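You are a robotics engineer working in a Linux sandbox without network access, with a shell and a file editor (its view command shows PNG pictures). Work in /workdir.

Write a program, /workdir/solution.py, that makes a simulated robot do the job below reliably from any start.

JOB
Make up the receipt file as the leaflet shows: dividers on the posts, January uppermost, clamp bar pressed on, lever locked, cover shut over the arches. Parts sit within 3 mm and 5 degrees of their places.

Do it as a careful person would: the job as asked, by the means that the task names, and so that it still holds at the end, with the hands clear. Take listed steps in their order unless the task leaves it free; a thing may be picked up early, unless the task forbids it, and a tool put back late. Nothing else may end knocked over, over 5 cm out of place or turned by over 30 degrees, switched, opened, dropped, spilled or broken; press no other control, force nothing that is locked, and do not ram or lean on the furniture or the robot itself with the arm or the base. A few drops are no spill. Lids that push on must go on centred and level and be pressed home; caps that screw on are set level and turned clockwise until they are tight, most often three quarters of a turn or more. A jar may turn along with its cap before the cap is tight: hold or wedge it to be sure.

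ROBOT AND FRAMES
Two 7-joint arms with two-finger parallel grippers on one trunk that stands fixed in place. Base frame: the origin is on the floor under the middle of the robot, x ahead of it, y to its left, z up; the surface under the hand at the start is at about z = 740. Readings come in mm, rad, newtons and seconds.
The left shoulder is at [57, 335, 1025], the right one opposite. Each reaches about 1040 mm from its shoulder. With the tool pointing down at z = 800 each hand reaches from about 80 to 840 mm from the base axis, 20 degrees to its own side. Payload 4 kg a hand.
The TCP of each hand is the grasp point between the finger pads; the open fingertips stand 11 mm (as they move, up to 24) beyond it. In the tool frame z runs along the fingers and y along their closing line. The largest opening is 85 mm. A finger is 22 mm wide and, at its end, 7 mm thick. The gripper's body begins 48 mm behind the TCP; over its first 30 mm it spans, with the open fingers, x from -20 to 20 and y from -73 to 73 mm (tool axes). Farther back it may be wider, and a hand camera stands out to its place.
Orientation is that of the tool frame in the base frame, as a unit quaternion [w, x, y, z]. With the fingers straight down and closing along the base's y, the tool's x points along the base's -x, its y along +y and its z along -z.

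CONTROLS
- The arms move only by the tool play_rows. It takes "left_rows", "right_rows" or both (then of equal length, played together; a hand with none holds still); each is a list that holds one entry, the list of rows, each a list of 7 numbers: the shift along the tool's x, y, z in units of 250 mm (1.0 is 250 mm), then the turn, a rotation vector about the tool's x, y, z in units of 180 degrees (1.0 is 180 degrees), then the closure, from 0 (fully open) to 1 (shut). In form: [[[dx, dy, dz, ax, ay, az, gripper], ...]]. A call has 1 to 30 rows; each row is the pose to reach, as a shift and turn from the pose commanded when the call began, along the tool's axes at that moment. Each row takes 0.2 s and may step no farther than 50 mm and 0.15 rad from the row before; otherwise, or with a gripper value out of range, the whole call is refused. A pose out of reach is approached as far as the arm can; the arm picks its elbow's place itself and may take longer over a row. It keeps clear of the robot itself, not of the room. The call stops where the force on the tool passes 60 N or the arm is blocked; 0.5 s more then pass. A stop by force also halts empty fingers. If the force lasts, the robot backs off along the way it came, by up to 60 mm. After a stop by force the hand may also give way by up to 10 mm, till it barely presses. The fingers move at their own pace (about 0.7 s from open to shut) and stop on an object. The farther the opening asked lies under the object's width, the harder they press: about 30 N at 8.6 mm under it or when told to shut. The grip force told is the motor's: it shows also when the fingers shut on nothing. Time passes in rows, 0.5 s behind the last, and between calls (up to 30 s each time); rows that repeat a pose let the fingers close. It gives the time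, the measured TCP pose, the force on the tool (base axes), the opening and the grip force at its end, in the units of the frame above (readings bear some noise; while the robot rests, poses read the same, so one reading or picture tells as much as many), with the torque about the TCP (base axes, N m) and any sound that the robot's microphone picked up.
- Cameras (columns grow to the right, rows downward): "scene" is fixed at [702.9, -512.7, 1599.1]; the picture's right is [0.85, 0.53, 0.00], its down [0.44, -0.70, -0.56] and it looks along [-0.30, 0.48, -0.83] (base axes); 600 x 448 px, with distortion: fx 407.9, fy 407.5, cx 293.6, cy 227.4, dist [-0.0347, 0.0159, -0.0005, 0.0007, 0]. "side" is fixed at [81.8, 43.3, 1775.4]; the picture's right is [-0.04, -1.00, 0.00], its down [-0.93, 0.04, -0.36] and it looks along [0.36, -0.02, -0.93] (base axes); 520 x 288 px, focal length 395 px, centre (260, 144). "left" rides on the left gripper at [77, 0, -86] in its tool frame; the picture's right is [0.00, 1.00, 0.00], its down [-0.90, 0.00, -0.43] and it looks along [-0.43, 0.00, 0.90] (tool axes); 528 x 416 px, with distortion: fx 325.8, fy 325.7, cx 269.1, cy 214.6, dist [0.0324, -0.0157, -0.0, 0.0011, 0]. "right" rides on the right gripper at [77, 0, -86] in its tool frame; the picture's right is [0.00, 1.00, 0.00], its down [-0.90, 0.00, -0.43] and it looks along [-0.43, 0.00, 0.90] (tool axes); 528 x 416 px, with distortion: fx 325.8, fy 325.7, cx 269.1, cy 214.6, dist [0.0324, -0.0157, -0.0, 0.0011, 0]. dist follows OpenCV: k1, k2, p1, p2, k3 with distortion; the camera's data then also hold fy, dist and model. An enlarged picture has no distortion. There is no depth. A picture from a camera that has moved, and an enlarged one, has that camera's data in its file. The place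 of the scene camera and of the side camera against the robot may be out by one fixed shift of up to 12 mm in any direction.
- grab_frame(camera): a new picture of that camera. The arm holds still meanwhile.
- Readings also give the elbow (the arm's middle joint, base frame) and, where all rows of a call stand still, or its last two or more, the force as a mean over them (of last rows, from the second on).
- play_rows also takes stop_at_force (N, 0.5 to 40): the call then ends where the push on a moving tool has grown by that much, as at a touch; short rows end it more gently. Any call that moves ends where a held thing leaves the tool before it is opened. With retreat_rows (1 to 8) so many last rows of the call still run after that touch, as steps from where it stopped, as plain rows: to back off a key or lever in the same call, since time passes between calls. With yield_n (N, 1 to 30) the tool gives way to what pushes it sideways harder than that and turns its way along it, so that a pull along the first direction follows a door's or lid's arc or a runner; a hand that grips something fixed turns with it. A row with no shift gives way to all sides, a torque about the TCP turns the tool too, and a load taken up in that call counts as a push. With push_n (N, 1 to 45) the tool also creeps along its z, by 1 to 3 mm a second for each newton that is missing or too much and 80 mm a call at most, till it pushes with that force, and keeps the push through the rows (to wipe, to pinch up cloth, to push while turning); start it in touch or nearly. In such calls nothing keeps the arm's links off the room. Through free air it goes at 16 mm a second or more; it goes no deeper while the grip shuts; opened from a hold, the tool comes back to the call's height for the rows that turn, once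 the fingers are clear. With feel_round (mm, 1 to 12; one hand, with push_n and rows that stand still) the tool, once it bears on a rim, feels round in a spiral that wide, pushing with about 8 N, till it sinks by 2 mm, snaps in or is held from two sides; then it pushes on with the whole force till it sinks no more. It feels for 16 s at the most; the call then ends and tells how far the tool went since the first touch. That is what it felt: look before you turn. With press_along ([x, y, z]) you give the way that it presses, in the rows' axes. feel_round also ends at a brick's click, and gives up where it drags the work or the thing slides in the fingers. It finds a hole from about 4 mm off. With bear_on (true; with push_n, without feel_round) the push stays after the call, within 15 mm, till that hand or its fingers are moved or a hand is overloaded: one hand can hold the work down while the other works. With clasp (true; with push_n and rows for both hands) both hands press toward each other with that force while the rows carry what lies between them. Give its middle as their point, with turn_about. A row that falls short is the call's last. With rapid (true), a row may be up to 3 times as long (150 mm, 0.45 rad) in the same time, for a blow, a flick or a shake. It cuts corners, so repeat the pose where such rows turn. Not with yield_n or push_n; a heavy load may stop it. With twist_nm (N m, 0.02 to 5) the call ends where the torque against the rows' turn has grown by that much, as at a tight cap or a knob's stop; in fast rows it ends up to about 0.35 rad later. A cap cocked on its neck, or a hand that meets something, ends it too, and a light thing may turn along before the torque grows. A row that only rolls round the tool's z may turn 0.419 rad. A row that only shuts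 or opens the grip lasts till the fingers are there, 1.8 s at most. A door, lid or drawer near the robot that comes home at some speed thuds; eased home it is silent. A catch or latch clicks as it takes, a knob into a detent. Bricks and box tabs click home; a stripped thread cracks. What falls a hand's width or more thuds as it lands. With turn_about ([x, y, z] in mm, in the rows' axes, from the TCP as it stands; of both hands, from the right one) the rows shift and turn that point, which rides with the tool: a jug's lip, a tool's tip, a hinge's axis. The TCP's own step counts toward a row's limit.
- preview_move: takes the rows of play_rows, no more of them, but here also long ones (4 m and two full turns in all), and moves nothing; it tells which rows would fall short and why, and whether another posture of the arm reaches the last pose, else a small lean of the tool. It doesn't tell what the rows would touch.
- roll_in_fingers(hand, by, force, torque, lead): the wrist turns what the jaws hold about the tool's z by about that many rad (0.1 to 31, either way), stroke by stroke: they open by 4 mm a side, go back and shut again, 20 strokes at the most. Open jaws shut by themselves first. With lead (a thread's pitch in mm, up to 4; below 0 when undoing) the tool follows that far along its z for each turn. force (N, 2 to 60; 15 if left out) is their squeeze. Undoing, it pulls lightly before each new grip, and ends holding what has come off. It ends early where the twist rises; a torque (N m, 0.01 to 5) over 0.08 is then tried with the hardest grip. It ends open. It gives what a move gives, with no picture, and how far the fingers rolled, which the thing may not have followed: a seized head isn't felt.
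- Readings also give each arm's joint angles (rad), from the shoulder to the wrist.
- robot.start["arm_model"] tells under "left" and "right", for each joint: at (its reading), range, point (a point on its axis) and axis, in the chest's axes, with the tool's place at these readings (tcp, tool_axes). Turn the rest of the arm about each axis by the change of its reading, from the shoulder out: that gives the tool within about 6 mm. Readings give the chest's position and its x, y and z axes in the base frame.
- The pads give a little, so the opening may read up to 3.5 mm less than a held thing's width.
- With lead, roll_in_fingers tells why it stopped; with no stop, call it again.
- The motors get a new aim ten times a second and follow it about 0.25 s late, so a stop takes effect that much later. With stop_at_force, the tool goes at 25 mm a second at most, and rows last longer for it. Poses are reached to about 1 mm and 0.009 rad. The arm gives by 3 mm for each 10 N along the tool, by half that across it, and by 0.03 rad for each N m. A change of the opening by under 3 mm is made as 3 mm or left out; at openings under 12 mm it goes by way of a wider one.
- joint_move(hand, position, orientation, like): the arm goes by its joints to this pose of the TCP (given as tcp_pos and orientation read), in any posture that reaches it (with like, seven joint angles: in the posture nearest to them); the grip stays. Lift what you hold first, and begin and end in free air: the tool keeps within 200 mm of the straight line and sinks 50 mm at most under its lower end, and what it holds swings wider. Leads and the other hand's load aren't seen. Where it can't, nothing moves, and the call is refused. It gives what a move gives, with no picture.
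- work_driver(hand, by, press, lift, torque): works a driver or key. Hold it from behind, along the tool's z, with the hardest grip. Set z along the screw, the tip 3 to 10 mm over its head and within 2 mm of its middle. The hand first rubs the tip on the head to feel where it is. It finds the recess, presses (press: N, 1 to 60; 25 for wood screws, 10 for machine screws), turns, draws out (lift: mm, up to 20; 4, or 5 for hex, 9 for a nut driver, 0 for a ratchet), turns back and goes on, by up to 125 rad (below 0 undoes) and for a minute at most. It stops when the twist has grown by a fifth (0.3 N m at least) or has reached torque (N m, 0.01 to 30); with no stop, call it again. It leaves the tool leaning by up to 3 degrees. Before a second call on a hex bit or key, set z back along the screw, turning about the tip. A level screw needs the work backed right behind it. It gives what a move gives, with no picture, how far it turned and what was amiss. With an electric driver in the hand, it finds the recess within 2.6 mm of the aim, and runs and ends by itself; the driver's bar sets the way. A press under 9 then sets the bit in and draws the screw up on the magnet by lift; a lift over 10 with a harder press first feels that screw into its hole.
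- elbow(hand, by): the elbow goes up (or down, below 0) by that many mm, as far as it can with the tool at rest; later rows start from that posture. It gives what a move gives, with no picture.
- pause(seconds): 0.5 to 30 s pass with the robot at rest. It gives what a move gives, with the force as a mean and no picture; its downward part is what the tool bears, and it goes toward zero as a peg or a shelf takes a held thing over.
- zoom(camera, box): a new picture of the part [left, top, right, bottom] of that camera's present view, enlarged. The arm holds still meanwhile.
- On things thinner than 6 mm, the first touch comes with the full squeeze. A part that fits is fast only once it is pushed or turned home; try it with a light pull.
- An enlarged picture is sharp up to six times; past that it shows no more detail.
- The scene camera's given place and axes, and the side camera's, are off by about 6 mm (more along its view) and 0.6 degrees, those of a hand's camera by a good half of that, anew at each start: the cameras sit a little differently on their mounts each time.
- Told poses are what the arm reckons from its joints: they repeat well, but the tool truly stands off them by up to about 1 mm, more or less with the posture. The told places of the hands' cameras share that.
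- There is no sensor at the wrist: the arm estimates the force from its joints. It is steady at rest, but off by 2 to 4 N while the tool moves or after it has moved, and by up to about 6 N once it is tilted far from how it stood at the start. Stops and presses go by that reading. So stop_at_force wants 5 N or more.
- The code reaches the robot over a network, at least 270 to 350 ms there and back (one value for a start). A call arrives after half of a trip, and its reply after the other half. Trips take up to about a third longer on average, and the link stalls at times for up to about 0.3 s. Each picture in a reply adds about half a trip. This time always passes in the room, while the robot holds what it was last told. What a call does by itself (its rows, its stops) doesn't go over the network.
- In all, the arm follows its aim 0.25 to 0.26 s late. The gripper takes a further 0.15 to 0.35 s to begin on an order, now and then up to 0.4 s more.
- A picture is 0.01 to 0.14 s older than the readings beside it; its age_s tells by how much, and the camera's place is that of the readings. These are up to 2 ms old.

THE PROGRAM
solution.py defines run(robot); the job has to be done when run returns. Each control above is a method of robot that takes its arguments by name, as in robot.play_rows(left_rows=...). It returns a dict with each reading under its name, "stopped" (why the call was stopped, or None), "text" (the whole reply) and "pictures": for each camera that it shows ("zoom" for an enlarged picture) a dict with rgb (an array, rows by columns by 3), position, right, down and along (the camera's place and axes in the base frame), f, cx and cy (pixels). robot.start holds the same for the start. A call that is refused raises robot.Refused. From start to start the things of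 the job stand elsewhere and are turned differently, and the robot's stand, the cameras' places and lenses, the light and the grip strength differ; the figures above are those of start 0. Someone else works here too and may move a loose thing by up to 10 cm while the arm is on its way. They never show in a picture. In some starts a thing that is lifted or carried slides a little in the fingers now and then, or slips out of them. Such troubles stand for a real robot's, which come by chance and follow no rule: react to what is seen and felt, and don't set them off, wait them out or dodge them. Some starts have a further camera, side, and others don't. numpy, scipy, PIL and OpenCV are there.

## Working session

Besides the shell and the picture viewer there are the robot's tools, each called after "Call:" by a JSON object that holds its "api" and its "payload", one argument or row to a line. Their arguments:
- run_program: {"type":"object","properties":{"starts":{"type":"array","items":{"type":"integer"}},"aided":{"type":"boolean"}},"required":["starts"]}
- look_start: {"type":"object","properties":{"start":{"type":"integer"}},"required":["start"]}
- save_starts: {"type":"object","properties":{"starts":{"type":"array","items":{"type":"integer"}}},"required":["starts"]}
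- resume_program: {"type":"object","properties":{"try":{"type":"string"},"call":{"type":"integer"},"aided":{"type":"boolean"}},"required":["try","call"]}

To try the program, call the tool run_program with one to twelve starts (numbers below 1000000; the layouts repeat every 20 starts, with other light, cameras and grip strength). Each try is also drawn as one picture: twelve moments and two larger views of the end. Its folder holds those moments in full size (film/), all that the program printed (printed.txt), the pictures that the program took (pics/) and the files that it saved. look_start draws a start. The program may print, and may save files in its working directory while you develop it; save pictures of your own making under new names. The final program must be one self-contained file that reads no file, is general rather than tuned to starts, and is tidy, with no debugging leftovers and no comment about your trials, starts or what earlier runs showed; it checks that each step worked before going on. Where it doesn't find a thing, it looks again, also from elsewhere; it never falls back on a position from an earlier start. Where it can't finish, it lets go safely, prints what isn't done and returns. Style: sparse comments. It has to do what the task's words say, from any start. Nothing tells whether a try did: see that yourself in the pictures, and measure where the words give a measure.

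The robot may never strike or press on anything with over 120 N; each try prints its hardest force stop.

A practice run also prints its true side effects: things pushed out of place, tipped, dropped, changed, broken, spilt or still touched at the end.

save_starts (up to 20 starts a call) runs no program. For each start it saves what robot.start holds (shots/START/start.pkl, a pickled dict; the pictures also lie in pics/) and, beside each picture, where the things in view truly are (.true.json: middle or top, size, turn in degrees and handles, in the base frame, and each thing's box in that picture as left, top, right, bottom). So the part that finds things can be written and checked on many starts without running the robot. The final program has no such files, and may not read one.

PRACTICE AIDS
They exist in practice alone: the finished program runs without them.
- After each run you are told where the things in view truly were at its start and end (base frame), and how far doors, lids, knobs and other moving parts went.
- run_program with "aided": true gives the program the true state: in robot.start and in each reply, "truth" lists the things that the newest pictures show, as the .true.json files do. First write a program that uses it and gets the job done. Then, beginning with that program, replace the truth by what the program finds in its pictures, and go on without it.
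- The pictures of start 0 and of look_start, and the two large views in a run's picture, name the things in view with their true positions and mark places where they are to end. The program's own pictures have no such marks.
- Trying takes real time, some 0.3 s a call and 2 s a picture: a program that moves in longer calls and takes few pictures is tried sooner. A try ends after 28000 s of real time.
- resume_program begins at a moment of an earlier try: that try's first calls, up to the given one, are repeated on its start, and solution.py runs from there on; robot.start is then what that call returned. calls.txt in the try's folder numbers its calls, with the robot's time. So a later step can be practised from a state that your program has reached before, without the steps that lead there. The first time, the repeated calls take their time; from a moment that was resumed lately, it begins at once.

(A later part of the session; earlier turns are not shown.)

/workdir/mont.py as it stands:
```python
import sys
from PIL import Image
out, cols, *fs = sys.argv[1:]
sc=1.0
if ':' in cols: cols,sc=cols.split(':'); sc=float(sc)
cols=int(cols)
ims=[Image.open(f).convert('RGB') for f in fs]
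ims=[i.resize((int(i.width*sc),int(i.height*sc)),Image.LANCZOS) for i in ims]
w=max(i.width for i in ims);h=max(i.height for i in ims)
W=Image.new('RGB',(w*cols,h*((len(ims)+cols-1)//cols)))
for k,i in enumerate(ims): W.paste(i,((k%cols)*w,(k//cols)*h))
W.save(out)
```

Call:
{"api": "run_program", "payload": {
  "starts": [105,106,107,108,109,110,111,112,113,114],
  "aided": false
}}

```text
start 105: the program ran to its end; ended at 421 s after 221 calls; force stops 0; side effects: none; picture: runs/055_start105/film.png
truly, at the start (base frame, mm): purple divider middle [535.0, 80.0, 822.0], turned -90.0 degrees; blue divider middle [601.0, -10.0, 822.0], turned -90.0 degrees; green divider middle [557.0, 50.0, 822.0], turned -90.0 degrees; pink divider middle [623.0, -40.0, 822.0], turned -90.0 degrees; orange divider middle [513.0, 110.0, 822.0], turned -90.0 degrees; yellow divider middle [579.0, 20.0, 822.0], turned -90.0 degrees; clamp bar middle [585.0, -273.0, 766.0], turned 177.0 degrees; receipt file lever middle [383.0, -156.0, 812.0], turned to 68.0 degrees (shut 0.0, open 68.0); receipt file arches middle [382.0, -127.0, 787.0], turned to 24.0 degrees (shut 0.0, open 25.0); receipt file middle [382.0, -257.0, 774.0], turned -90.0 degrees; receipt file front board middle [382.0, 98.0, 749.0], turned to -0.0 degrees (shut 101.0, open 0.0); filing board middle [465.0, -80.0, 758.0], turned -90.0 degrees; receipt file spine middle [386.0, -80.0, 749.0], turned to 0.0 degrees (shut 90.0, open 0.0); receipt file upper eyelet spring middle [384.0, -5.0, 750.0], slid to 0.0 (shut 0.0, open 2.0); receipt file lower eyelet spring middle [380.0, -5.0, 750.0], slid to -0.0 (shut 0.0, open 2.0); receipt file leaflet middle [780.0, -343.0, 873.0], turned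 -91.0 degrees
truly, at the end (base frame, mm): purple divider middle [383.0, -271.0, 752.0], turned -90.0 degrees; blue divider middle [382.0, -271.0, 753.0], turned -90.0 degrees; green divider middle [382.0, -271.0, 754.0], turned -90.0 degrees; pink divider middle [383.0, -271.0, 755.0], turned -90.0 degrees; orange divider middle [383.0, -271.0, 756.0], turned -90.0 degrees; yellow divider middle [383.0, -271.0, 757.0], turned -90.0 degrees; clamp bar middle [382.0, -171.0, 768.0], turned 90.0 degrees; receipt file arches middle [382.0, -140.0, 785.0], turned to -0.0 degrees (shut 0.0, open 25.0); receipt file spine middle [386.0, -117.0, 784.0], turned to 92.8 degrees (shut 90.0, open 0.0); receipt file lever middle [352.0, -156.0, 766.0], turned to -0.0 degrees (shut 0.0, open 68.0); receipt file front board middle [383.0, -258.0, 787.0], turned to 100.3 degrees (shut 101.0, open 0.0); receipt file middle [383.0, -257.0, 774.0], turned -90.0 degrees; filing board middle [465.0, -80.0, 758.0], turned -90.0 degrees
truly, parts that move: receipt file lever turns from 0 (shut) to 68 (open) degrees: 68 at the start, -0 to 68 on the way, -0 at the end; receipt file arches turns from 0 (shut) to 25 (open) degrees: 24 at the start, -0 to 24 on the way, -0 at the end; receipt file front board turns from 101 (shut) to 0 (open) degrees: -0 at the start, -0 to 100.3 on the way, 100.3 at the end; receipt file spine turns from 90 (shut) to 0 (open) degrees: 0 at the start, 0 to 92.8 on the way, 92.8 at the end; receipt file upper eyelet spring slides from 0 (shut) to 2 (open) mm: 0 at the start, 0 to 0 on the way, 0 at the end; receipt file lower eyelet spring slides from 0 (shut) to 2 (open) mm: -0 at the start, -0 to -0 on the way, -0 at the end
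The file is made up and shut.

start 106: the program ran to its end; ended at 478 s after 240 calls; force stops 0; side effects: none; picture: runs/055_start106/film.png
truly, at the start (base frame, mm): purple divider middle [535.0, 30.0, 822.0], turned -90.0 degrees; blue divider middle [601.0, -60.0, 822.0], turned -90.0 degrees; green divider middle [557.0, 0.0, 822.0], turned -90.0 degrees; pink divider middle [623.0, -90.0, 822.0], turned -90.0 degrees; orange divider middle [513.0, 60.0, 822.0], turned -90.0 degrees; yellow divider middle [579.0, -30.0, 822.0], turned -90.0 degrees; clamp bar middle [527.0, -323.0, 756.0], turned -179.0 degrees; receipt file front board middle [382.0, 48.0, 749.0], turned to -0.0 degrees (shut 101.0, open 0.0); receipt file lever middle [383.0, -206.0, 812.0], turned to 68.0 degrees (shut 0.0, open 68.0); receipt file leaflet middle [776.0, -407.0, 873.0], turned -93.0 degrees; receipt file middle [382.0, -307.0, 774.0], turned -90.0 degrees; receipt file lower eyelet spring middle [380.0, -55.0, 750.0], slid to -0.0 (shut 0.0, open 2.0); receipt file arches middle [382.0, -177.0, 787.0], turned to 24.0 degrees (shut 0.0, open 25.0); filing board middle [465.0, -130.0, 758.0], turned -90.0 degrees; receipt file spine middle [386.0, -130.0, 749.0], turned to 0.0 degrees (shut 90.0, open 0.0)
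truly, at the end (base frame, mm): purple divider middle [382.0, -318.0, 752.0], turned -90.0 degrees; blue divider middle [383.0, -318.0, 753.0], turned -90.0 degrees; green divider middle [383.0, -318.0, 754.0], turned -89.0 degrees; pink divider middle [382.0, -318.0, 755.0], turned -90.0 degrees; orange divider middle [384.0, -318.0, 756.0], turned -90.0 degrees; yellow divider middle [383.0, -318.0, 757.0], turned -90.0 degrees; clamp bar middle [383.0, -219.0, 768.0], turned 90.0 degrees; receipt file arches middle [382.0, -188.0, 785.0], turned to -0.0 degrees (shut 0.0, open 25.0); receipt file spine middle [386.0, -165.0, 784.0], turned to 92.9 degrees (shut 90.0, open 0.0); receipt file lever middle [352.0, -203.0, 766.0], turned to -0.0 degrees (shut 0.0, open 68.0); receipt file front board middle [383.0, -305.0, 787.0], turned to 100.3 degrees (shut 101.0, open 0.0); receipt file middle [383.0, -304.0, 774.0], turned -90.0 degrees; filing board middle [465.0, -130.0, 758.0], turned -90.0 degrees
truly, parts that move: receipt file front board turns from 101 (shut) to 0 (open) degrees: -0 at the start, -0 to 100.3 on the way, 100.3 at the end; receipt file lever turns from 0 (shut) to 68 (open) degrees: 68 at the start, -0 to 68 on the way, -0 at the end; receipt file lower eyelet spring slides from 0 (shut) to 2 (open) mm: -0 at the start, -0 to -0 on the way, -0 at the end; receipt file arches turns from 0 (shut) to 25 (open) degrees: 24 at the start, -0 to 24 on the way, -0 at the end; receipt file spine turns from 90 (shut) to 0 (open) degrees: 0 at the start, 0 to 92.9 on the way, 92.9 at the end
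The file is made up and shut.

start 107: the program ran to its end; ended at 437 s after 217 calls; force stops 0; side effects: none; picture: runs/055_start107/film.png
truly, at the start (base frame, mm): purple divider middle [585.0, 180.0, 822.0], turned -90.0 degrees; blue divider middle [651.0, 90.0, 822.0], turned -90.0 degrees; green divider middle [607.0, 150.0, 822.0], turned -90.0 degrees; pink divider middle [673.0, 60.0, 822.0], turned -90.0 degrees; orange divider middle [563.0, 210.0, 822.0], turned -90.0 degrees; yellow divider middle [629.0, 120.0, 822.0], turned -90.0 degrees; clamp bar middle [635.0, -100.0, 756.0], turned 76.0 degrees; receipt file front board middle [432.0, 198.0, 749.0], turned to -0.0 degrees (shut 101.0, open 0.0); receipt file lever middle [433.0, -56.0, 812.0], turned to 68.0 degrees (shut 0.0, open 68.0); receipt file upper eyelet spring middle [434.0, 94.0, 750.0], slid to 0.0 (shut 0.0, open 2.0); receipt file lower eyelet spring middle [430.0, 94.0, 750.0], slid to -0.0 (shut 0.0, open 2.0); receipt file arches middle [432.0, -27.0, 787.0], turned to 24.0 degrees (shut 0.0, open 25.0); filing board middle [515.0, 20.0, 758.0], turned -90.0 degrees; receipt file spine middle [436.0, 20.0, 749.0], turned to 0.0 degrees (shut 90.0, open 0.0); receipt file middle [432.0, -157.0, 774.0], turned -90.0 degrees
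truly, at the end (base frame, mm): purple divider middle [434.0, -173.0, 752.0], turned -90.0 degrees; blue divider middle [435.0, -173.0, 753.0], turned -90.0 degrees; green divider middle [434.0, -171.0, 754.0], turned -90.0 degrees; pink divider middle [434.0, -171.0, 755.0], turned -89.0 degrees; orange divider middle [434.0, -171.0, 756.0], turned -89.0 degrees; yellow divider middle [434.0, -171.0, 757.0], turned -89.0 degrees; clamp bar middle [433.0, -72.0, 768.0], turned -90.0 degrees; receipt file arches middle [433.0, -41.0, 785.0], turned to -0.0 degrees (shut 0.0, open 25.0); receipt file spine middle [436.0, -18.0, 784.0], turned to 92.8 degrees (shut 90.0, open 0.0); receipt file lever middle [402.0, -57.0, 766.0], turned to -0.0 degrees (shut 0.0, open 68.0); receipt file front board middle [434.0, -159.0, 787.0], turned to 100.3 degrees (shut 101.0, open 0.0); receipt file middle [434.0, -157.0, 774.0], turned -89.0 degrees; filing board middle [515.0, 20.0, 758.0], turned -90.0 degrees
truly, parts that move: receipt file front board turns from 101 (shut) to 0 (open) degrees: -0 at the start, -0 to 100.3 on the way, 100.3 at the end; receipt file lever turns from 0 (shut) to 68 (open) degrees: 68 at the start, -0 to 68 on the way, -0 at the end; receipt file upper eyelet spring slides from 0 (shut) to 2 (open) mm: 0 at the start, 0 to 0 on the way, 0 at the end; receipt file lower eyelet spring slides from 0 (shut) to 2 (open) mm: -0 at the start, -0 to 0.1 on the way, 0 at the end; receipt file arches turns from 0 (shut) to 25 (open) degrees: 24 at the start, -0 to 24 on the way, -0 at the end; receipt file spine turns from 90 (shut) to 0 (open) degrees: 0 at the start, 0 to 92.8 on the way, 92.8 at the end
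The file is made up and shut.

start 108: the program ran to its end; ended at 490 s after 252 calls; force stops 0; side effects: none; picture: runs/055_start108/film.png
truly, at the start (base frame, mm): purple divider middle [485.0, 130.0, 822.0], turned -90.0 degrees; blue divider middle [551.0, 40.0, 822.0], turned -90.0 degrees; green divider middle [507.0, 100.0, 822.0], turned -90.0 degrees; pink divider middle [573.0, 10.0, 822.0], turned -90.0 degrees; orange divider middle [463.0, 160.0, 822.0], turned -90.0 degrees; yellow divider middle [529.0, 70.0, 822.0], turned -90.0 degrees; clamp bar middle [545.0, -175.0, 764.0], turned 163.0 degrees; receipt file lever middle [333.0, -106.0, 812.0], turned to 68.0 degrees (shut 0.0, open 68.0); receipt file front board middle [332.0, 148.0, 749.0], turned to -0.0 degrees (shut 101.0, open 0.0); receipt file arches middle [332.0, -77.0, 787.0], turned to 24.0 degrees (shut 0.0, open 25.0); receipt file lower eyelet spring middle [330.0, 45.0, 750.0], slid to -0.0 (shut 0.0, open 2.0); receipt file middle [332.0, -207.0, 774.0], turned -90.0 degrees; filing board middle [415.0, -30.0, 758.0], turned -90.0 degrees; receipt file spine middle [336.0, -30.0, 749.0], turned to 0.0 degrees (shut 90.0, open 0.0); receipt file leaflet middle [730.0, -281.0, 873.0], turned -88.0 degrees
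truly, at the end (base frame, mm): purple divider middle [334.0, -223.0, 752.0], turned -90.0 degrees; blue divider middle [334.0, -223.0, 753.0], turned -90.0 degrees; pink divider middle [333.0, -221.0, 755.0], turned -90.0 degrees; orange divider middle [334.0, -222.0, 756.0], turned -89.0 degrees; yellow divider middle [333.0, -222.0, 757.0], turned -89.0 degrees; clamp bar middle [333.0, -122.0, 768.0], turned -90.0 degrees; receipt file arches middle [333.0, -91.0, 785.0], turned to -0.0 degrees (shut 0.0, open 25.0); receipt file spine middle [336.0, -68.0, 784.0], turned to 93.1 degrees (shut 90.0, open 0.0); receipt file lever middle [302.0, -106.0, 766.0], turned to -0.0 degrees (shut 0.0, open 68.0); receipt file front board middle [333.0, -209.0, 787.0], turned to 100.0 degrees (shut 101.0, open 0.0); receipt file middle [333.0, -207.0, 774.0], turned -90.0 degrees; filing board middle [415.0, -30.0, 758.0], turned -90.0 degrees
truly, parts that move: receipt file lever turns from 0 (shut) to 68 (open) degrees: 68 at the start, -0 to 68 on the way, -0 at the end; receipt file front board turns from 101 (shut) to 0 (open) degrees: -0 at the start, -0 to 100.1 on the way, 100 at the end; receipt file arches turns from 0 (shut) to 25 (open) degrees: 24 at the start, -0 to 24 on the way, -0 at the end; receipt file lower eyelet spring slides from 0 (shut) to 2 (open) mm: -0 at the start, -0 to -0 on the way, -0 at the end; receipt file spine turns from 90 (shut) to 0 (open) degrees: 0 at the start, 0 to 93.1 on the way, 93.1 at the end
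The file is made up and shut.

start 109: the program ran to its end; ended at 452 s after 224 calls; force stops 0; side effects: none; picture: runs/055_start109/film.png
truly, at the start (base frame, mm): purple divider middle [535.0, 180.0, 822.0], turned -90.0 degrees; blue divider middle [601.0, 90.0, 822.0], turned -90.0 degrees; green divider middle [557.0, 150.0, 822.0], turned -90.0 degrees; pink divider middle [623.0, 60.0, 822.0], turned -90.0 degrees; orange divider middle [513.0, 210.0, 822.0], turned -90.0 degrees; yellow divider middle [579.0, 120.0, 822.0], turned -90.0 degrees; clamp bar middle [603.0, -228.0, 756.0], turned -107.0 degrees; receipt file lever middle [383.0, -56.0, 812.0], turned to 68.0 degrees (shut 0.0, open 68.0); receipt file front board middle [382.0, 198.0, 749.0], turned to -0.0 degrees (shut 101.0, open 0.0); receipt file arches middle [382.0, -27.0, 787.0], turned to 24.0 degrees (shut 0.0, open 25.0); receipt file upper eyelet spring middle [384.0, 94.0, 750.0], slid to 0.0 (shut 0.0, open 2.0); receipt file middle [382.0, -157.0, 774.0], turned -90.0 degrees; filing board middle [465.0, 20.0, 758.0], turned -90.0 degrees; receipt file spine middle [386.0, 20.0, 749.0], turned to 0.0 degrees (shut 90.0, open 0.0); receipt file leaflet middle [777.0, -215.0, 873.0], turned -90.0 degrees
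truly, at the end (base frame, mm): purple divider middle [383.0, -171.0, 752.0], turned -90.0 degrees; blue divider middle [382.0, -171.0, 753.0], turned -90.0 degrees; green divider middle [382.0, -171.0, 754.0], turned -90.0 degrees; pink divider middle [382.0, -171.0, 755.0], turned -90.0 degrees; orange divider middle [383.0, -171.0, 756.0], turned -90.0 degrees; yellow divider middle [384.0, -173.0, 757.0], turned -90.0 degrees; clamp bar middle [383.0, -72.0, 768.0], turned 90.0 degrees; receipt file arches middle [383.0, -41.0, 785.0], turned to -0.0 degrees (shut 0.0, open 25.0); receipt file spine middle [386.0, -18.0, 784.0], turned to 93.1 degrees (shut 90.0, open 0.0); receipt file lever middle [352.0, -57.0, 766.0], turned to -0.0 degrees (shut 0.0, open 68.0); receipt file front board middle [383.0, -159.0, 787.0], turned to 100.0 degrees (shut 101.0, open 0.0); receipt file middle [383.0, -158.0, 774.0], turned -90.0 degrees; filing board middle [465.0, 20.0, 758.0], turned -90.0 degrees
truly, parts that move: receipt file lever turns from 0 (shut) to 68 (open) degrees: 68 at the start, -0 to 68 on the way, -0 at the end; receipt file front board turns from 101 (shut) to 0 (open) degrees: -0 at the start, -0 to 100 on the way, 100 at the end; receipt file arches turns from 0 (shut) to 25 (open) degrees: 24 at the start, -0 to 24 on the way, -0 at the end; receipt file upper eyelet spring slides from 0 (shut) to 2 (open) mm: 0 at the start, 0 to 0 on the way, 0 at the end; receipt file spine turns from 90 (shut) to 0 (open) degrees: 0 at the start, 0 to 93.1 on the way, 93.1 at the end; receipt file lower eyelet spring slides from 0 (shut) to 2 (open) mm: -0 at the start, -0 to 0.1 on the way, 0 at the end
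The file is made up and shut.

start 110: the program ran to its end; ended at 445 s after 226 calls; force stops 0; side effects: none; picture: runs/055_start110/film.png
truly, at the start (base frame, mm): purple divider middle [485.0, 80.0, 822.0], turned -90.0 degrees; blue divider middle [551.0, -10.0, 822.0], turned -90.0 degrees; green divider middle [507.0, 50.0, 822.0], turned -90.0 degrees; pink divider middle [573.0, -40.0, 822.0], turned -90.0 degrees; orange divider middle [463.0, 110.0, 822.0], turned -90.0 degrees; yellow divider middle [529.0, 20.0, 822.0], turned -90.0 degrees; clamp bar middle [554.0, -246.0, 762.0], turned -123.0 degrees; receipt file leaflet middle [728.0, -308.0, 873.0], turned -89.0 degrees; receipt file lever middle [333.0, -156.0, 812.0], turned to 68.0 degrees (shut 0.0, open 68.0); receipt file middle [332.0, -257.0, 774.0], turned -90.0 degrees; receipt file front board middle [332.0, 98.0, 749.0], turned to -0.0 degrees (shut 101.0, open 0.0); receipt file arches middle [332.0, -127.0, 787.0], turned to 24.0 degrees (shut 0.0, open 25.0); filing board middle [415.0, -80.0, 758.0], turned -90.0 degrees; receipt file spine middle [336.0, -80.0, 749.0], turned to 0.0 degrees (shut 90.0, open 0.0)
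truly, at the end (base frame, mm): purple divider middle [334.0, -273.0, 752.0], turned -90.0 degrees; blue divider middle [332.0, -272.0, 753.0], turned -90.0 degrees; green divider middle [332.0, -272.0, 754.0], turned -90.0 degrees; pink divider middle [332.0, -271.0, 755.0], turned -90.0 degrees; orange divider middle [332.0, -271.0, 756.0], turned -90.0 degrees; yellow divider middle [331.0, -272.0, 757.0], turned -90.0 degrees; clamp bar middle [332.0, -172.0, 768.0], turned 90.0 degrees; receipt file arches middle [332.0, -141.0, 785.0], turned to -0.0 degrees (shut 0.0, open 25.0); receipt file spine middle [335.0, -117.0, 785.0], turned to 91.8 degrees (shut 90.0, open 0.0); receipt file lever middle [301.0, -156.0, 766.0], turned to -0.0 degrees (shut 0.0, open 68.0); receipt file front board middle [332.0, -257.0, 788.0], turned to 101.2 degrees (shut 101.0, open 0.0); receipt file middle [332.0, -257.0, 774.0], turned -90.0 degrees; filing board middle [415.0, -80.0, 758.0], turned -90.0 degrees
truly, parts that move: receipt file lever turns from 0 (shut) to 68 (open) degrees: 68 at the start, -0 to 68 on the way, -0 at the end; receipt file front board turns from 101 (shut) to 0 (open) degrees: -0 at the start, -0 to 101.2 on the way, 101.2 at the end; receipt file arches turns from 0 (shut) to 25 (open) degrees: 24 at the start, -0 to 24 on the way, -0 at the end; receipt file spine turns from 90 (shut) to 0 (open) degrees: 0 at the start, 0 to 91.8 on the way, 91.8 at the end; receipt file lower eyelet spring slides from 0 (shut) to 2 (open) mm: -0 at the start, -0 to -0 on the way, -0 at the end
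The file is made up and shut.

start 111: the program ran to its end; ended at 499 s after 252 calls; force stops 0; side effects: none; picture: runs/055_start111/film.png
truly, at the start (base frame, mm): purple divider middle [535.0, 180.0, 822.0], turned -90.0 degrees; blue divider middle [601.0, 90.0, 822.0], turned -90.0 degrees; green divider middle [557.0, 150.0, 822.0], turned -90.0 degrees; pink divider middle [623.0, 60.0, 822.0], turned -90.0 degrees; orange divider middle [513.0, 210.0, 822.0], turned -90.0 degrees; yellow divider middle [579.0, 120.0, 822.0], turned -90.0 degrees; clamp bar middle [551.0, -198.0, 765.0], turned 168.0 degrees; receipt file lever middle [383.0, -56.0, 812.0], turned to 68.0 degrees (shut 0.0, open 68.0); receipt file arches middle [382.0, -27.0, 787.0], turned to 24.0 degrees (shut 0.0, open 25.0); receipt file front board middle [382.0, 198.0, 749.0], turned to -0.0 degrees (shut 101.0, open 0.0); receipt file middle [382.0, -157.0, 774.0], turned -90.0 degrees; receipt file upper eyelet spring middle [384.0, 95.0, 750.0], slid to 0.0 (shut 0.0, open 2.0); receipt file spine middle [386.0, 20.0, 749.0], turned to 0.0 degrees (shut 90.0, open 0.0); receipt file lower eyelet spring middle [380.0, 95.0, 750.0], slid to -0.0 (shut 0.0, open 2.0); filing board middle [465.0, 20.0, 758.0], turned -90.0 degrees; receipt file leaflet middle [778.0, -242.0, 873.0], turned -90.0 degrees
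truly, at the end (base frame, mm): purple divider middle [382.0, -172.0, 752.0], turned -90.0 degrees; blue divider middle [381.0, -171.0, 753.0], turned -90.0 degrees; green divider middle [382.0, -171.0, 754.0], turned -90.0 degrees; pink divider middle [382.0, -171.0, 755.0], turned -90.0 degrees; orange divider middle [382.0, -171.0, 756.0], turned -90.0 degrees; yellow divider middle [382.0, -171.0, 757.0], turned -90.0 degrees; clamp bar middle [382.0, -72.0, 768.0], turned 90.0 degrees; receipt file arches middle [382.0, -41.0, 785.0], turned to -0.0 degrees (shut 0.0, open 25.0); receipt file spine middle [386.0, -18.0, 784.0], turned to 92.9 degrees (shut 90.0, open 0.0); receipt file lever middle [352.0, -57.0, 766.0], turned to -0.0 degrees (shut 0.0, open 68.0); receipt file front board middle [383.0, -159.0, 787.0], turned to 100.3 degrees (shut 101.0, open 0.0); receipt file middle [383.0, -158.0, 774.0], turned -90.0 degrees; filing board middle [465.0, 20.0, 758.0], turned -90.0 degrees
truly, parts that move: receipt file lever turns from 0 (shut) to 68 (open) degrees: 68 at the start, -0 to 68 on the way, -0 at the end; receipt file arches turns from 0 (shut) to 25 (open) degrees: 24 at the start, -0 to 24 on the way, -0 at the end; receipt file front board turns from 101 (shut) to 0 (open) degrees: -0 at the start, -0 to 100.3 on the way, 100.3 at the end; receipt file upper eyelet spring slides from 0 (shut) to 2 (open) mm: 0 at the start, 0 to 0 on the way, 0 at the end; receipt file spine turns from 90 (shut) to 0 (open) degrees: 0 at the start, 0 to 92.9 on the way, 92.9 at the end; receipt file lower eyelet spring slides from 0 (shut) to 2 (open) mm: -0 at the start, -0 to -0 on the way, -0 at the end
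The file is made up and shut.

start 112: the program ran to its end; ended at 410 s after 214 calls; force stops 0; side effects: none; picture: runs/055_start112/film.png
truly, at the start (base frame, mm): purple divider middle [535.0, 130.0, 822.0], turned -90.0 degrees; blue divider middle [601.0, 40.0, 822.0], turned -90.0 degrees; green divider middle [557.0, 100.0, 822.0], turned -90.0 degrees; pink divider middle [623.0, 10.0, 822.0], turned -90.0 degrees; orange divider middle [513.0, 160.0, 822.0], turned -90.0 degrees; yellow divider middle [579.0, 70.0, 822.0], turned -90.0 degrees; clamp bar middle [575.0, -243.0, 766.0], turned 128.0 degrees; receipt file lever middle [383.0, -106.0, 812.0], turned to 68.0 degrees (shut 0.0, open 68.0); receipt file middle [382.0, -207.0, 774.0], turned -90.0 degrees; receipt file arches middle [382.0, -77.0, 787.0], turned to 24.0 degrees (shut 0.0, open 25.0); receipt file front board middle [382.0, 148.0, 749.0], turned to -0.0 degrees (shut 101.0, open 0.0); filing board middle [465.0, -30.0, 758.0], turned -90.0 degrees; receipt file spine middle [386.0, -30.0, 749.0], turned to 0.0 degrees (shut 90.0, open 0.0); receipt file leaflet middle [781.0, -328.0, 873.0], turned -87.0 degrees
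truly, at the end (base frame, mm): purple divider middle [382.0, -222.0, 752.0], turned -90.0 degrees; blue divider middle [383.0, -221.0, 753.0], turned -90.0 degrees; green divider middle [383.0, -221.0, 754.0], turned -90.0 degrees; pink divider middle [383.0, -221.0, 755.0], turned -90.0 degrees; orange divider middle [384.0, -221.0, 756.0], turned -90.0 degrees; yellow divider middle [384.0, -221.0, 757.0], turned -90.0 degrees; clamp bar middle [383.0, -122.0, 768.0], turned 90.0 degrees; receipt file arches middle [383.0, -91.0, 785.0], turned to -0.0 degrees (shut 0.0, open 25.0); receipt file spine middle [386.0, -67.0, 785.0], turned to 91.7 degrees (shut 90.0, open 0.0); receipt file lever middle [353.0, -107.0, 766.0], turned to -0.0 degrees (shut 0.0, open 68.0); receipt file front board middle [384.0, -208.0, 787.0], turned to 101.4 degrees (shut 101.0, open 0.0); receipt file middle [384.0, -208.0, 774.0], turned -89.0 degrees; filing board middle [465.0, -30.0, 758.0], turned -90.0 degrees
truly, parts that move: receipt file lever turns from 0 (shut) to 68 (open) degrees: 68 at the start, -0 to 68 on the way, -0 at the end; receipt file arches turns from 0 (shut) to 25 (open) degrees: 24 at the start, -0 to 24 on the way, -0 at the end; receipt file front board turns from 101 (shut) to 0 (open) degrees: -0 at the start, -0 to 101.4 on the way, 101.4 at the end; receipt file spine turns from 90 (shut) to 0 (open) degrees: 0 at the start, 0 to 91.7 on the way, 91.7 at the end; receipt file lower eyelet spring slides from 0 (shut) to 2 (open) mm: -0 at the start, -0 to -0 on the way, -0 at the end
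The file is made up and shut.

start 113: the program ran to its end; ended at 425 s after 221 calls; force stops 0; side effects: none; picture: runs/055_start113/film.png
truly, at the start (base frame, mm): purple divider middle [485.0, 230.0, 822.0], turned -90.0 degrees; blue divider middle [551.0, 140.0, 822.0], turned -90.0 degrees; green divider middle [507.0, 200.0, 822.0], turned -90.0 degrees; pink divider middle [573.0, 110.0, 822.0], turned -90.0 degrees; orange divider middle [463.0, 260.0, 822.0], turned -90.0 degrees; yellow divider middle [529.0, 170.0, 822.0], turned -90.0 degrees; clamp bar middle [545.0, -49.0, 756.0], turned 70.0 degrees; receipt file lever middle [333.0, -6.0, 812.0], turned to 68.0 degrees (shut 0.0, open 68.0); receipt file arches middle [332.0, 23.0, 787.0], turned to 24.0 degrees (shut 0.0, open 25.0); receipt file front board middle [332.0, 248.0, 749.0], turned to -0.0 degrees (shut 101.0, open 0.0); receipt file middle [332.0, -107.0, 774.0], turned -90.0 degrees; receipt file spine middle [336.0, 70.0, 749.0], turned to 0.0 degrees (shut 90.0, open 0.0); filing board middle [415.0, 70.0, 758.0], turned -90.0 degrees; receipt file leaflet middle [720.0, -158.0, 873.0], turned -90.0 degrees
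truly, at the end (base frame, mm): purple divider middle [333.0, -121.0, 752.0], turned -90.0 degrees; blue divider middle [332.0, -120.0, 753.0], turned -90.0 degrees; green divider middle [333.0, -120.0, 754.0], turned -90.0 degrees; pink divider middle [332.0, -120.0, 755.0], turned -90.0 degrees; orange divider middle [333.0, -120.0, 756.0], turned -90.0 degrees; yellow divider middle [332.0, -120.0, 757.0], turned -90.0 degrees; clamp bar middle [333.0, -21.0, 768.0], turned -90.0 degrees; receipt file arches middle [332.0, 10.0, 785.0], turned to -0.0 degrees (shut 0.0, open 25.0); receipt file spine middle [336.0, 33.0, 784.0], turned to 92.9 degrees (shut 90.0, open 0.0); receipt file lever middle [302.0, -6.0, 766.0], turned to -0.0 degrees (shut 0.0, open 68.0); receipt file front board middle [333.0, -108.0, 787.0], turned to 100.3 degrees (shut 101.0, open 0.0); receipt file middle [333.0, -107.0, 774.0], turned -90.0 degrees; filing board middle [415.0, 70.0, 758.0], turned -90.0 degrees
truly, parts that move: receipt file lever turns from 0 (shut) to 68 (open) degrees: 68 at the start, -0 to 68 on the way, -0 at the end; receipt file arches turns from 0 (shut) to 25 (open) degrees: 24 at the start, -0 to 24 on the way, -0 at the end; receipt file front board turns from 101 (shut) to 0 (open) degrees: -0 at the start, -0 to 100.3 on the way, 100.3 at the end; receipt file spine turns from 90 (shut) to 0 (open) degrees: 0 at the start, 0 to 92.9 on the way, 92.9 at the end; receipt file lower eyelet spring slides from 0 (shut) to 2 (open) mm: -0 at the start, -0 to -0 on the way, -0 at the end
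The file is made up and shut.

start 114: the program ran to its end; ended at 421 s after 221 calls; force stops 0; side effects: none; picture: runs/055_start114/film.png
truly, at the start (base frame, mm): purple divider middle [485.0, 80.0, 822.0], turned -90.0 degrees; blue divider middle [551.0, -10.0, 822.0], turned -90.0 degrees; green divider middle [507.0, 50.0, 822.0], turned -90.0 degrees; pink divider middle [573.0, -40.0, 822.0], turned -90.0 degrees; orange divider middle [463.0, 110.0, 822.0], turned -90.0 degrees; yellow divider middle [529.0, 20.0, 822.0], turned -90.0 degrees; clamp bar middle [493.0, -239.0, 763.0], turned 148.0 degrees; receipt file lever middle [333.0, -156.0, 812.0], turned to 68.0 degrees (shut 0.0, open 68.0); receipt file front board middle [332.0, 98.0, 749.0], turned to -0.0 degrees (shut 101.0, open 0.0); receipt file middle [332.0, -257.0, 774.0], turned -90.0 degrees; receipt file arches middle [332.0, -127.0, 787.0], turned to 24.0 degrees (shut 0.0, open 25.0); receipt file leaflet middle [719.0, -323.0, 873.0], turned -90.0 degrees; filing board middle [415.0, -80.0, 758.0], turned -90.0 degrees; receipt file spine middle [336.0, -80.0, 749.0], turned to 0.0 degrees (shut 90.0, open 0.0)
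truly, at the end (base frame, mm): purple divider middle [333.0, -273.0, 752.0], turned -90.0 degrees; blue divider middle [332.0, -271.0, 753.0], turned -90.0 degrees; green divider middle [332.0, -271.0, 754.0], turned -90.0 degrees; pink divider middle [332.0, -271.0, 755.0], turned -90.0 degrees; orange divider middle [332.0, -271.0, 756.0], turned -90.0 degrees; yellow divider middle [332.0, -271.0, 757.0], turned -90.0 degrees; clamp bar middle [332.0, -172.0, 768.0], turned 91.0 degrees; receipt file arches middle [332.0, -141.0, 785.0], turned to -0.0 degrees (shut 0.0, open 25.0); receipt file spine middle [336.0, -118.0, 784.0], turned to 92.8 degrees (shut 90.0, open 0.0); receipt file lever middle [302.0, -157.0, 766.0], turned to -0.0 degrees (shut 0.0, open 68.0); receipt file front board middle [333.0, -259.0, 787.0], turned to 100.3 degrees (shut 101.0, open 0.0); receipt file middle [333.0, -258.0, 774.0], turned -90.0 degrees; filing board middle [415.0, -80.0, 758.0], turned -90.0 degrees
truly, parts that move: receipt file lever turns from 0 (shut) to 68 (open) degrees: 68 at the start, -0 to 68 on the way, -0 at the end; receipt file front board turns from 101 (shut) to 0 (open) degrees: -0 at the start, -0 to 100.3 on the way, 100.3 at the end; receipt file arches turns from 0 (shut) to 25 (open) degrees: 24 at the start, -0 to 24 on the way, -0 at the end; receipt file spine turns from 90 (shut) to 0 (open) degrees: 0 at the start, 0 to 92.8 on the way, 92.8 at the end; receipt file lower eyelet spring slides from 0 (shut) to 2 (open) mm: -0 at the start, -0 to -0 on the way, -0 at the end; receipt file upper eyelet spring slides from 0 (shut) to 2 (open) mm: 0 at the start, 0 to 0 on the way, 0 at the end
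The file is made up and shut.
```

View /workdir/runs/055_start108/film.png

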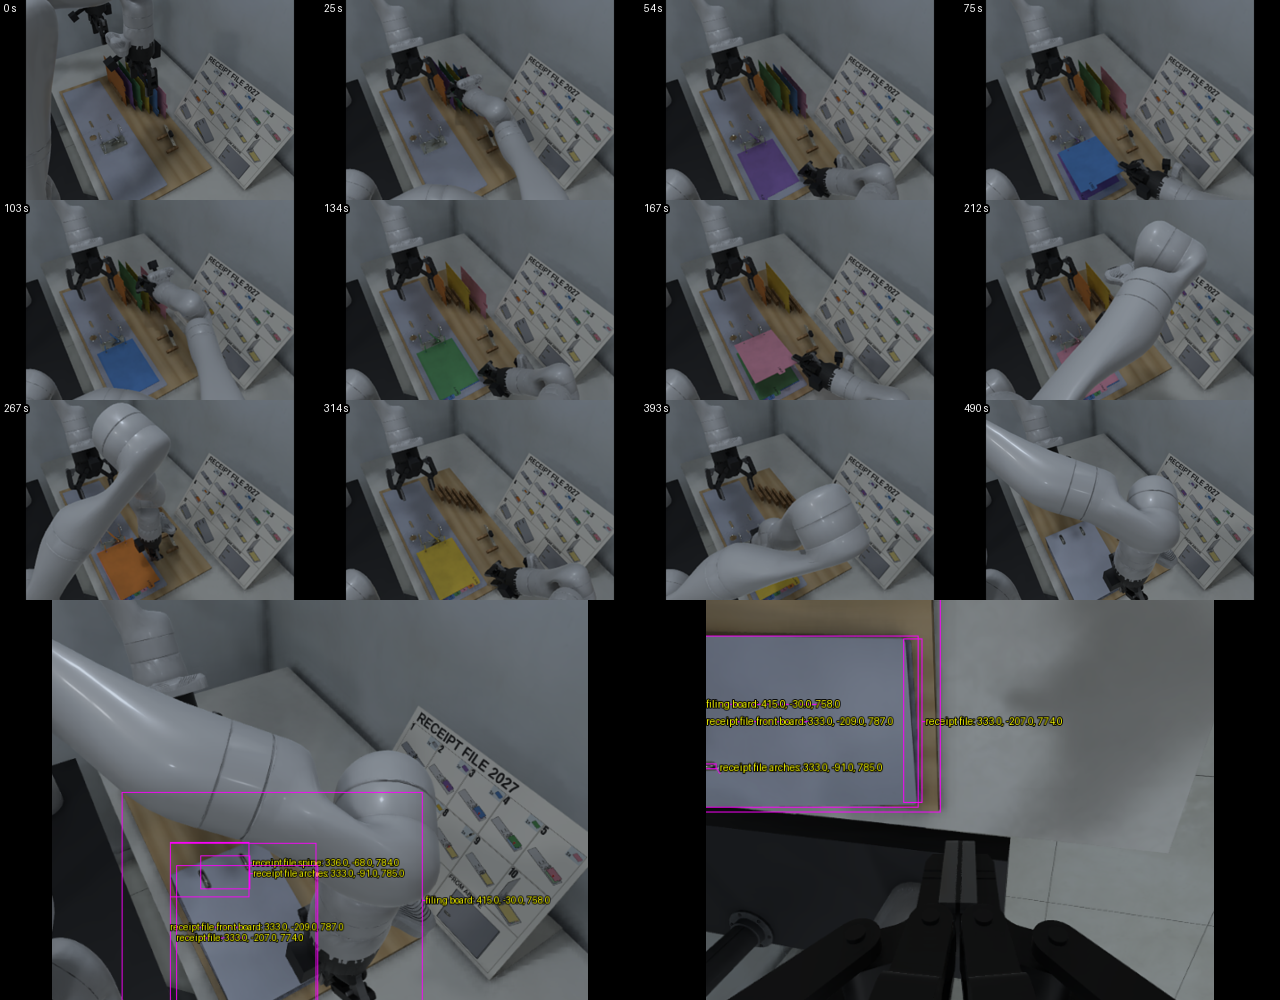

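```bash
cd /workdir && ls runs/055_start108 && head -12 runs/055_start108/calls.txt | cut -c1-220; for s in 105 106 107 108 109 110 111 112 113 114; do echo "== $s: $(grep -c . runs/055_start$s/calls.txt) calls; pics $(ls runs/055_start$s/pics/*.png | wc -l)"; grep -i -n "left the\|slip\|thud\|leaves\|lost" runs/055_start$s/calls.txt | cut -c1-200 | head -5; done
```

```text
calls.txt
film
film.png
pics
printed.txt
solution.py
1 5.1 s joint_move
2 5.5 s grab_frame
3 12.3 s joint_move
4 12.7 s grab_frame
5 15.3 s play_rows
6 15.7 s grab_frame
7 18.9 s play_rows
8 19.3 s grab_frame
9 22.7 s play_rows
10 23.0 s grab_frame
11 23.6 s zoom
12 25.3 s play_rows
== 105: 221 calls; pics 69
== 106: 240 calls; pics 76
== 107: 217 calls; pics 71
== 108: 252 calls; pics 78
== 109: 224 calls; pics 74
== 110: 226 calls; pics 75
== 111: 252 calls; pics 74
== 112: 214 calls; pics 71
== 113: 221 calls; pics 69
== 114: 221 calls; pics 69
```

```bash
cd /workdir && for s in 105 106 107 108 109 110 111 112 113 114; do echo "== $s"; cut -d' ' -f4- runs/055_start$s/calls.txt | sort | uniq -c | sort -rn | cut -c1-160; done | head -90; ls runs/055_start108/pics/*.png | xargs -n1 basename | tr '\n' ' '
```

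```text
== 105
    154 play_rows
     36 grab_frame
     29 zoom
      2 joint_move
== 106
    166 play_rows
     40 grab_frame
     32 zoom
      2 joint_move
== 107
    148 play_rows
     37 grab_frame
     30 zoom
      2 joint_move
== 108
    176 play_rows
     42 grab_frame
     32 zoom
      2 joint_move
== 109
    152 play_rows
     39 grab_frame
     31 zoom
      2 joint_move
== 110
    151 play_rows
     40 grab_frame
     31 zoom
      4 joint_move
== 111
    180 play_rows
     39 grab_frame
     31 zoom
      2 joint_move
== 112
    145 play_rows
     37 grab_frame
     30 zoom
      2 joint_move
== 113
    154 play_rows
     36 grab_frame
     29 zoom
      2 joint_move
== 114
    154 play_rows
     36 grab_frame
     29 zoom
      2 joint_move
000_left.png 000_right.png 000_scene.png 000_side.png 003_right.png 006_left.png 008_left.png 011_right.png 013_right.png 014_zoom.png 023_left.png 024_zoom.png 026_left.png 027_zoom.png 035_left.png 036_zoom.png 039_right.png 040_zoom.png 048_left.png 049_zoom.png 056_left.png 057_zoom.png 065_left.png 066_zoom.png 069_right.png 070_zoom.png 078_left.png 079_zoom.png 081_left.png 082_zoom.png 090_left.png 091_zoom.png 093_right.png 095_zoom.png 102_left.png 103_zoom.png 110_left.png 111_zoom.png 118_left.png 119_zoom.png 126_left.png 127_zoom.png 130_right.png 131_zoom.png 145_right.png 148_right.png 150_right.png 152_right.png 153_zoom.png 163_left.png 164_zoom.png 170_left.png 171_zoom.png 178_left.png 179_zoom.png 185_left.png 186_zoom.png 188_right.png 189_zoom.png 197_left.png 198_zoom.png 202_left.png 203_zoom.png 209_left.png 210_zoom.png 215_right.png 217_right.png 218_zoom.png 220_right.png 221_zoom.png 236_left.png 237_zoom.png 245_left.png 246_zoom.png 259_zoom.png 260_left.png 271_left.png 293_left.png 
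```

```bash
cd /workdir && for s in 105 106 107 108 109 110 111 112 113 114; do echo -n "$s: "; ls runs/055_start$s/pics/*.png | xargs -n1 basename | sed 's/^[0-9]*_//; s/.png//; s/left/L/; s/right/R/; s/zoom/z/; s/scene//; s/side//' | tr -d '\n'; echo; done; P=runs/055_start108/pics; python mont.py tmp/m108.png 3 $P/090_left.png $P/091_zoom.png $P/145_right.png $P/148_right.png $P/260_left.png $P/293_left.png
```

```text
105: LRRLLRRzLzLzLzRzLzLzLzRzLzLzLzRzLzLzLzRzLzLzLzRzLzLzLzRRzRzLzLzzLLL
106: LRRLLRRzLzLzLzRzLzLzLzRzLzLzLzRzLzLzLzLzRzLzLzLzRzLzLzLzRRzRzRRzRzLzLzzLLL
107: LRRLLRRzLzLzLzRzLzLzLzRzLzLzLzRzLzLzLzLzRzLzLzLzRzLzLzLzRRzRzLzLzzLLL
108: LRRLLRRzLzLzLzRzLzLzLzRzLzLzLzRzLzLzLzLzRzRRRRzLzLzLzLzRzLzLzLzRRzRzLzLzzLLL
109: LRRLLRRzLzLzLzRzLzLzLzRzLzLzLzRzLzLzLzRzLzLzLzRzLzLzLzRRzRzRRzRzLzLzzLLL
110: LRLRRLLRRzLzLzLzLzLzRzLzLzLzRzLzLzLzRzLzLzLzRzLzLzLzRzLzLzLzRRzRzLzLzzLLL
111: LRRLLRRzLzLzLzRzLzLzLzRzLzLzLzLzRzLzLzLzRzLzLzLzRzLzLzLzLzRRzRzLzLzzLLLL
112: LRRLLRRzLzLzLzRzLzLzLzLzRzLzLzLzRzLzLzLzRzLzLzLzRzLzLzLzRRzRzLzLzzLLL
113: LRRLLRRzLzLzLzRzLzLzLzRzLzLzLzRzLzLzLzRzLzLzLzRzLzLzLzRRzRzLzLzzLLL
114: LRRLLRRzLzLzLzRzLzLzLzRzLzLzLzRzLzLzLzRzLzLzLzRzLzLzLzRRzRzLzLzzLLL
```

View /workdir/tmp/m108.png

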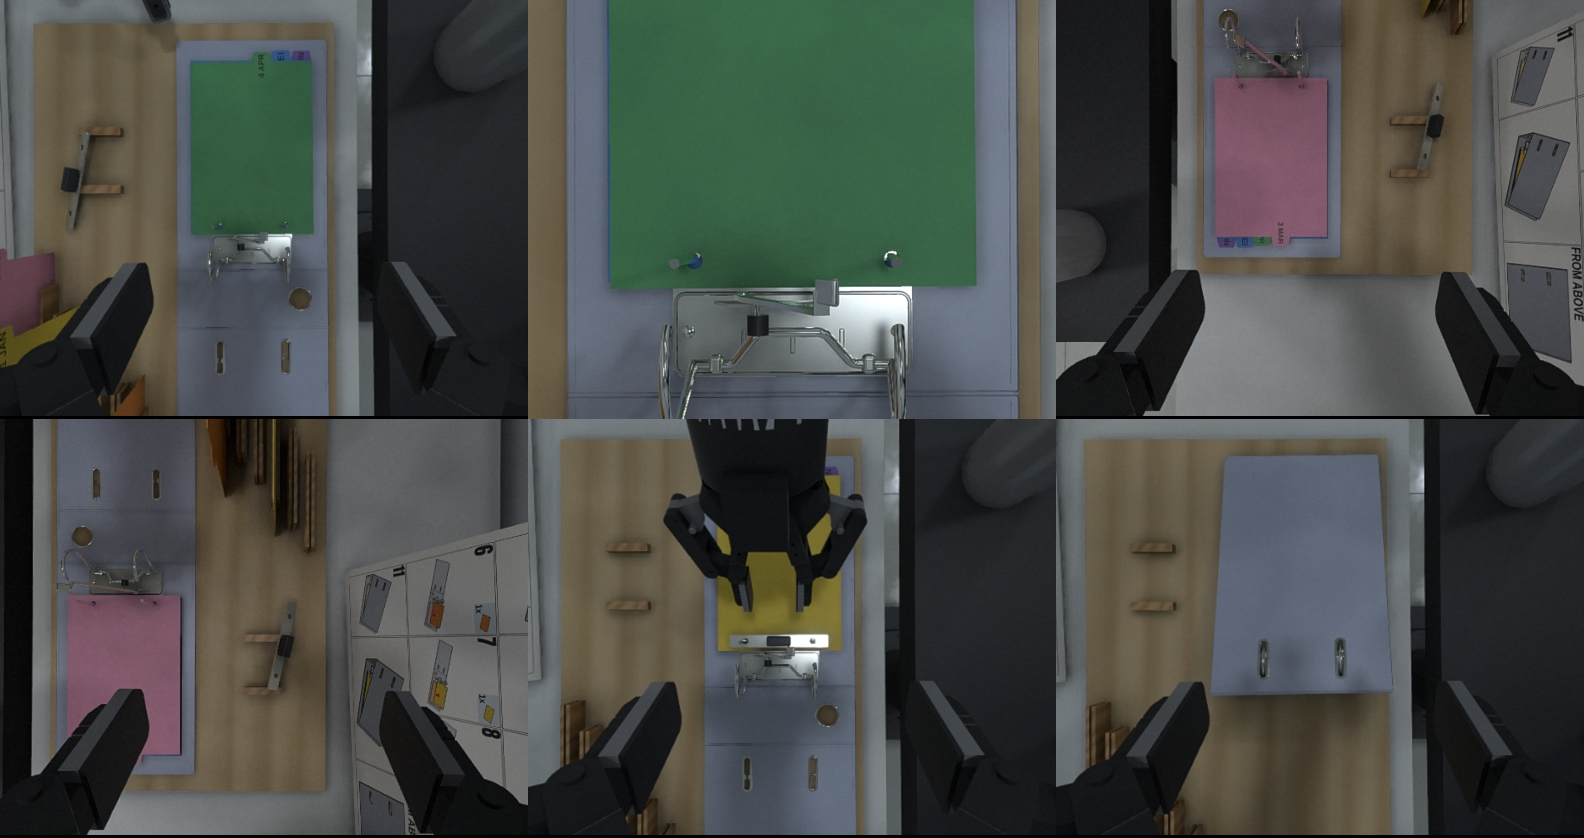

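```bash
cd /workdir && for s in 106 109 111; do ls runs/055_start$s/pics/*.png | xargs -n1 basename | tail -22 | tr '\n' ' '; echo; done; A=($(ls runs/055_start106/pics/*.png | tail -18)); B=($(ls runs/055_start109/pics/*.png | tail -18)); python mont.py tmp/mbar.png 4 ${A[0]} ${A[4]} ${A[5]} ${A[9]} ${B[0]} ${B[4]} ${B[5]} ${B[9]}; sed -n '165,200p' runs/055_start106/calls.txt | tr '\n' ';'; echo; sed -n '150,185p' runs/055_start109/calls.txt | tr '\n' ';'; echo; tail -52 runs/055_start111/calls.txt | tr '\n' ';'
```

```text
177_left.png 178_zoom.png 185_left.png 186_zoom.png 191_right.png 193_right.png 194_zoom.png 196_right.png 197_zoom.png 208_right.png 210_right.png 211_zoom.png 213_right.png 215_zoom.png 229_left.png 230_zoom.png 236_left.png 237_zoom.png 245_zoom.png 246_left.png 258_left.png 280_left.png 
160_left.png 161_zoom.png 168_left.png 169_zoom.png 174_right.png 176_right.png 177_zoom.png 179_right.png 180_zoom.png 191_right.png 193_right.png 194_zoom.png 197_right.png 198_zoom.png 213_left.png 214_zoom.png 220_left.png 221_zoom.png 230_zoom.png 231_left.png 242_left.png 265_left.png 
174_left.png 175_zoom.png 181_left.png 182_zoom.png 188_left.png 189_zoom.png 196_left.png 197_zoom.png 201_right.png 203_right.png 204_zoom.png 207_right.png 208_zoom.png 222_left.png 223_zoom.png 231_left.png 232_zoom.png 240_zoom.png 241_left.png 252_left.png 269_left.png 295_left.png 
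165 301.8 s zoom;166 306.7 s play_rows;167 308.0 s play_rows;168 310.1 s play_rows;169 312.3 s play_rows;170 314.2 s play_rows;171 315.4 s play_rows;172 316.8 s play_rows;173 318.6 s play_rows;174 322.3 s play_rows;175 322.7 s grab_frame;176 325.3 s play_rows;177 325.6 s grab_frame;178 326.2 s zoom;179 328.6 s play_rows;180 329.0 s grab_frame;181 329.6 s zoom;182 334.4 s play_rows;183 335.7 s play_rows;184 338.1 s play_rows;185 340.1 s play_rows;186 341.9 s play_rows;187 346.9 s play_rows;188 349.2 s play_rows;189 350.7 s play_rows;190 352.6 s play_rows;191 353.9 s play_rows;192 356.4 s play_rows;193 359.5 s play_rows;194 359.9 s grab_frame;195 360.5 s zoom;196 362.4 s play_rows;197 364.4 s play_rows;198 366.3 s play_rows;199 368.8 s play_rows;200 369.2 s grab_frame;
150 280.1 s play_rows;151 282.4 s play_rows;152 284.4 s play_rows;153 286.5 s play_rows;154 287.8 s play_rows;155 289.1 s play_rows;156 291.0 s play_rows;157 293.1 s play_rows;158 293.5 s grab_frame;159 296.4 s play_rows;160 296.8 s grab_frame;161 297.4 s zoom;162 299.8 s play_rows;163 300.1 s grab_frame;164 300.8 s zoom;165 303.8 s play_rows;166 305.1 s play_rows;167 307.1 s play_rows;168 309.3 s play_rows;169 310.9 s play_rows;170 317.8 s play_rows;171 319.2 s play_rows;172 321.5 s play_rows;173 323.0 s play_rows;174 325.0 s play_rows;175 326.4 s play_rows;176 328.9 s play_rows;177 332.0 s play_rows;178 332.5 s grab_frame;179 333.1 s zoom;180 334.9 s play_rows;181 337.2 s play_rows;182 339.3 s play_rows;183 341.8 s play_rows;184 342.2 s grab_frame;185 342.8 s zoom;
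201 352.8 s play_rows;202 354.3 s play_rows;203 354.6 s zoom;204 355.1 s grab_frame;205 357.2 s play_rows;206 358.9 s play_rows;207 360.4 s play_rows;208 362.8 s play_rows;209 367.1 s play_rows;210 373.9 s play_rows;211 376.3 s play_rows;212 378.4 s play_rows;213 382.1 s play_rows;214 382.4 s grab_frame;215 387.3 s play_rows;216 389.3 s play_rows;217 391.6 s play_rows;218 392.9 s play_rows;219 399.8 s play_rows;220 402.8 s play_rows;221 406.2 s play_rows;222 407.8 s play_rows;223 412.9 s play_rows;224 415.1 s play_rows;225 417.2 s play_rows;226 419.3 s play_rows;227 421.6 s play_rows;228 425.2 s play_rows;229 425.6 s grab_frame;230 431.0 s play_rows;231 432.9 s play_rows;232 434.3 s play_rows;233 438.9 s play_rows;234 441.4 s play_rows;235 443.8 s play_rows;236 445.1 s play_rows;237 452.0 s play_rows;238 455.1 s play_rows;239 458.3 s play_rows;240 460.0 s play_rows;241 465.0 s play_rows;242 467.2 s play_rows;243 469.3 s play_rows;244 475.9 s play_rows;245 477.4 s play_rows;246 482.6 s play_rows;247 484.8 s play_rows;248 488.4 s play_rows;249 492.4 s play_rows;250 495.1 s play_rows;251 498.7 s play_rows;252 499.0 s grab_frame;
```

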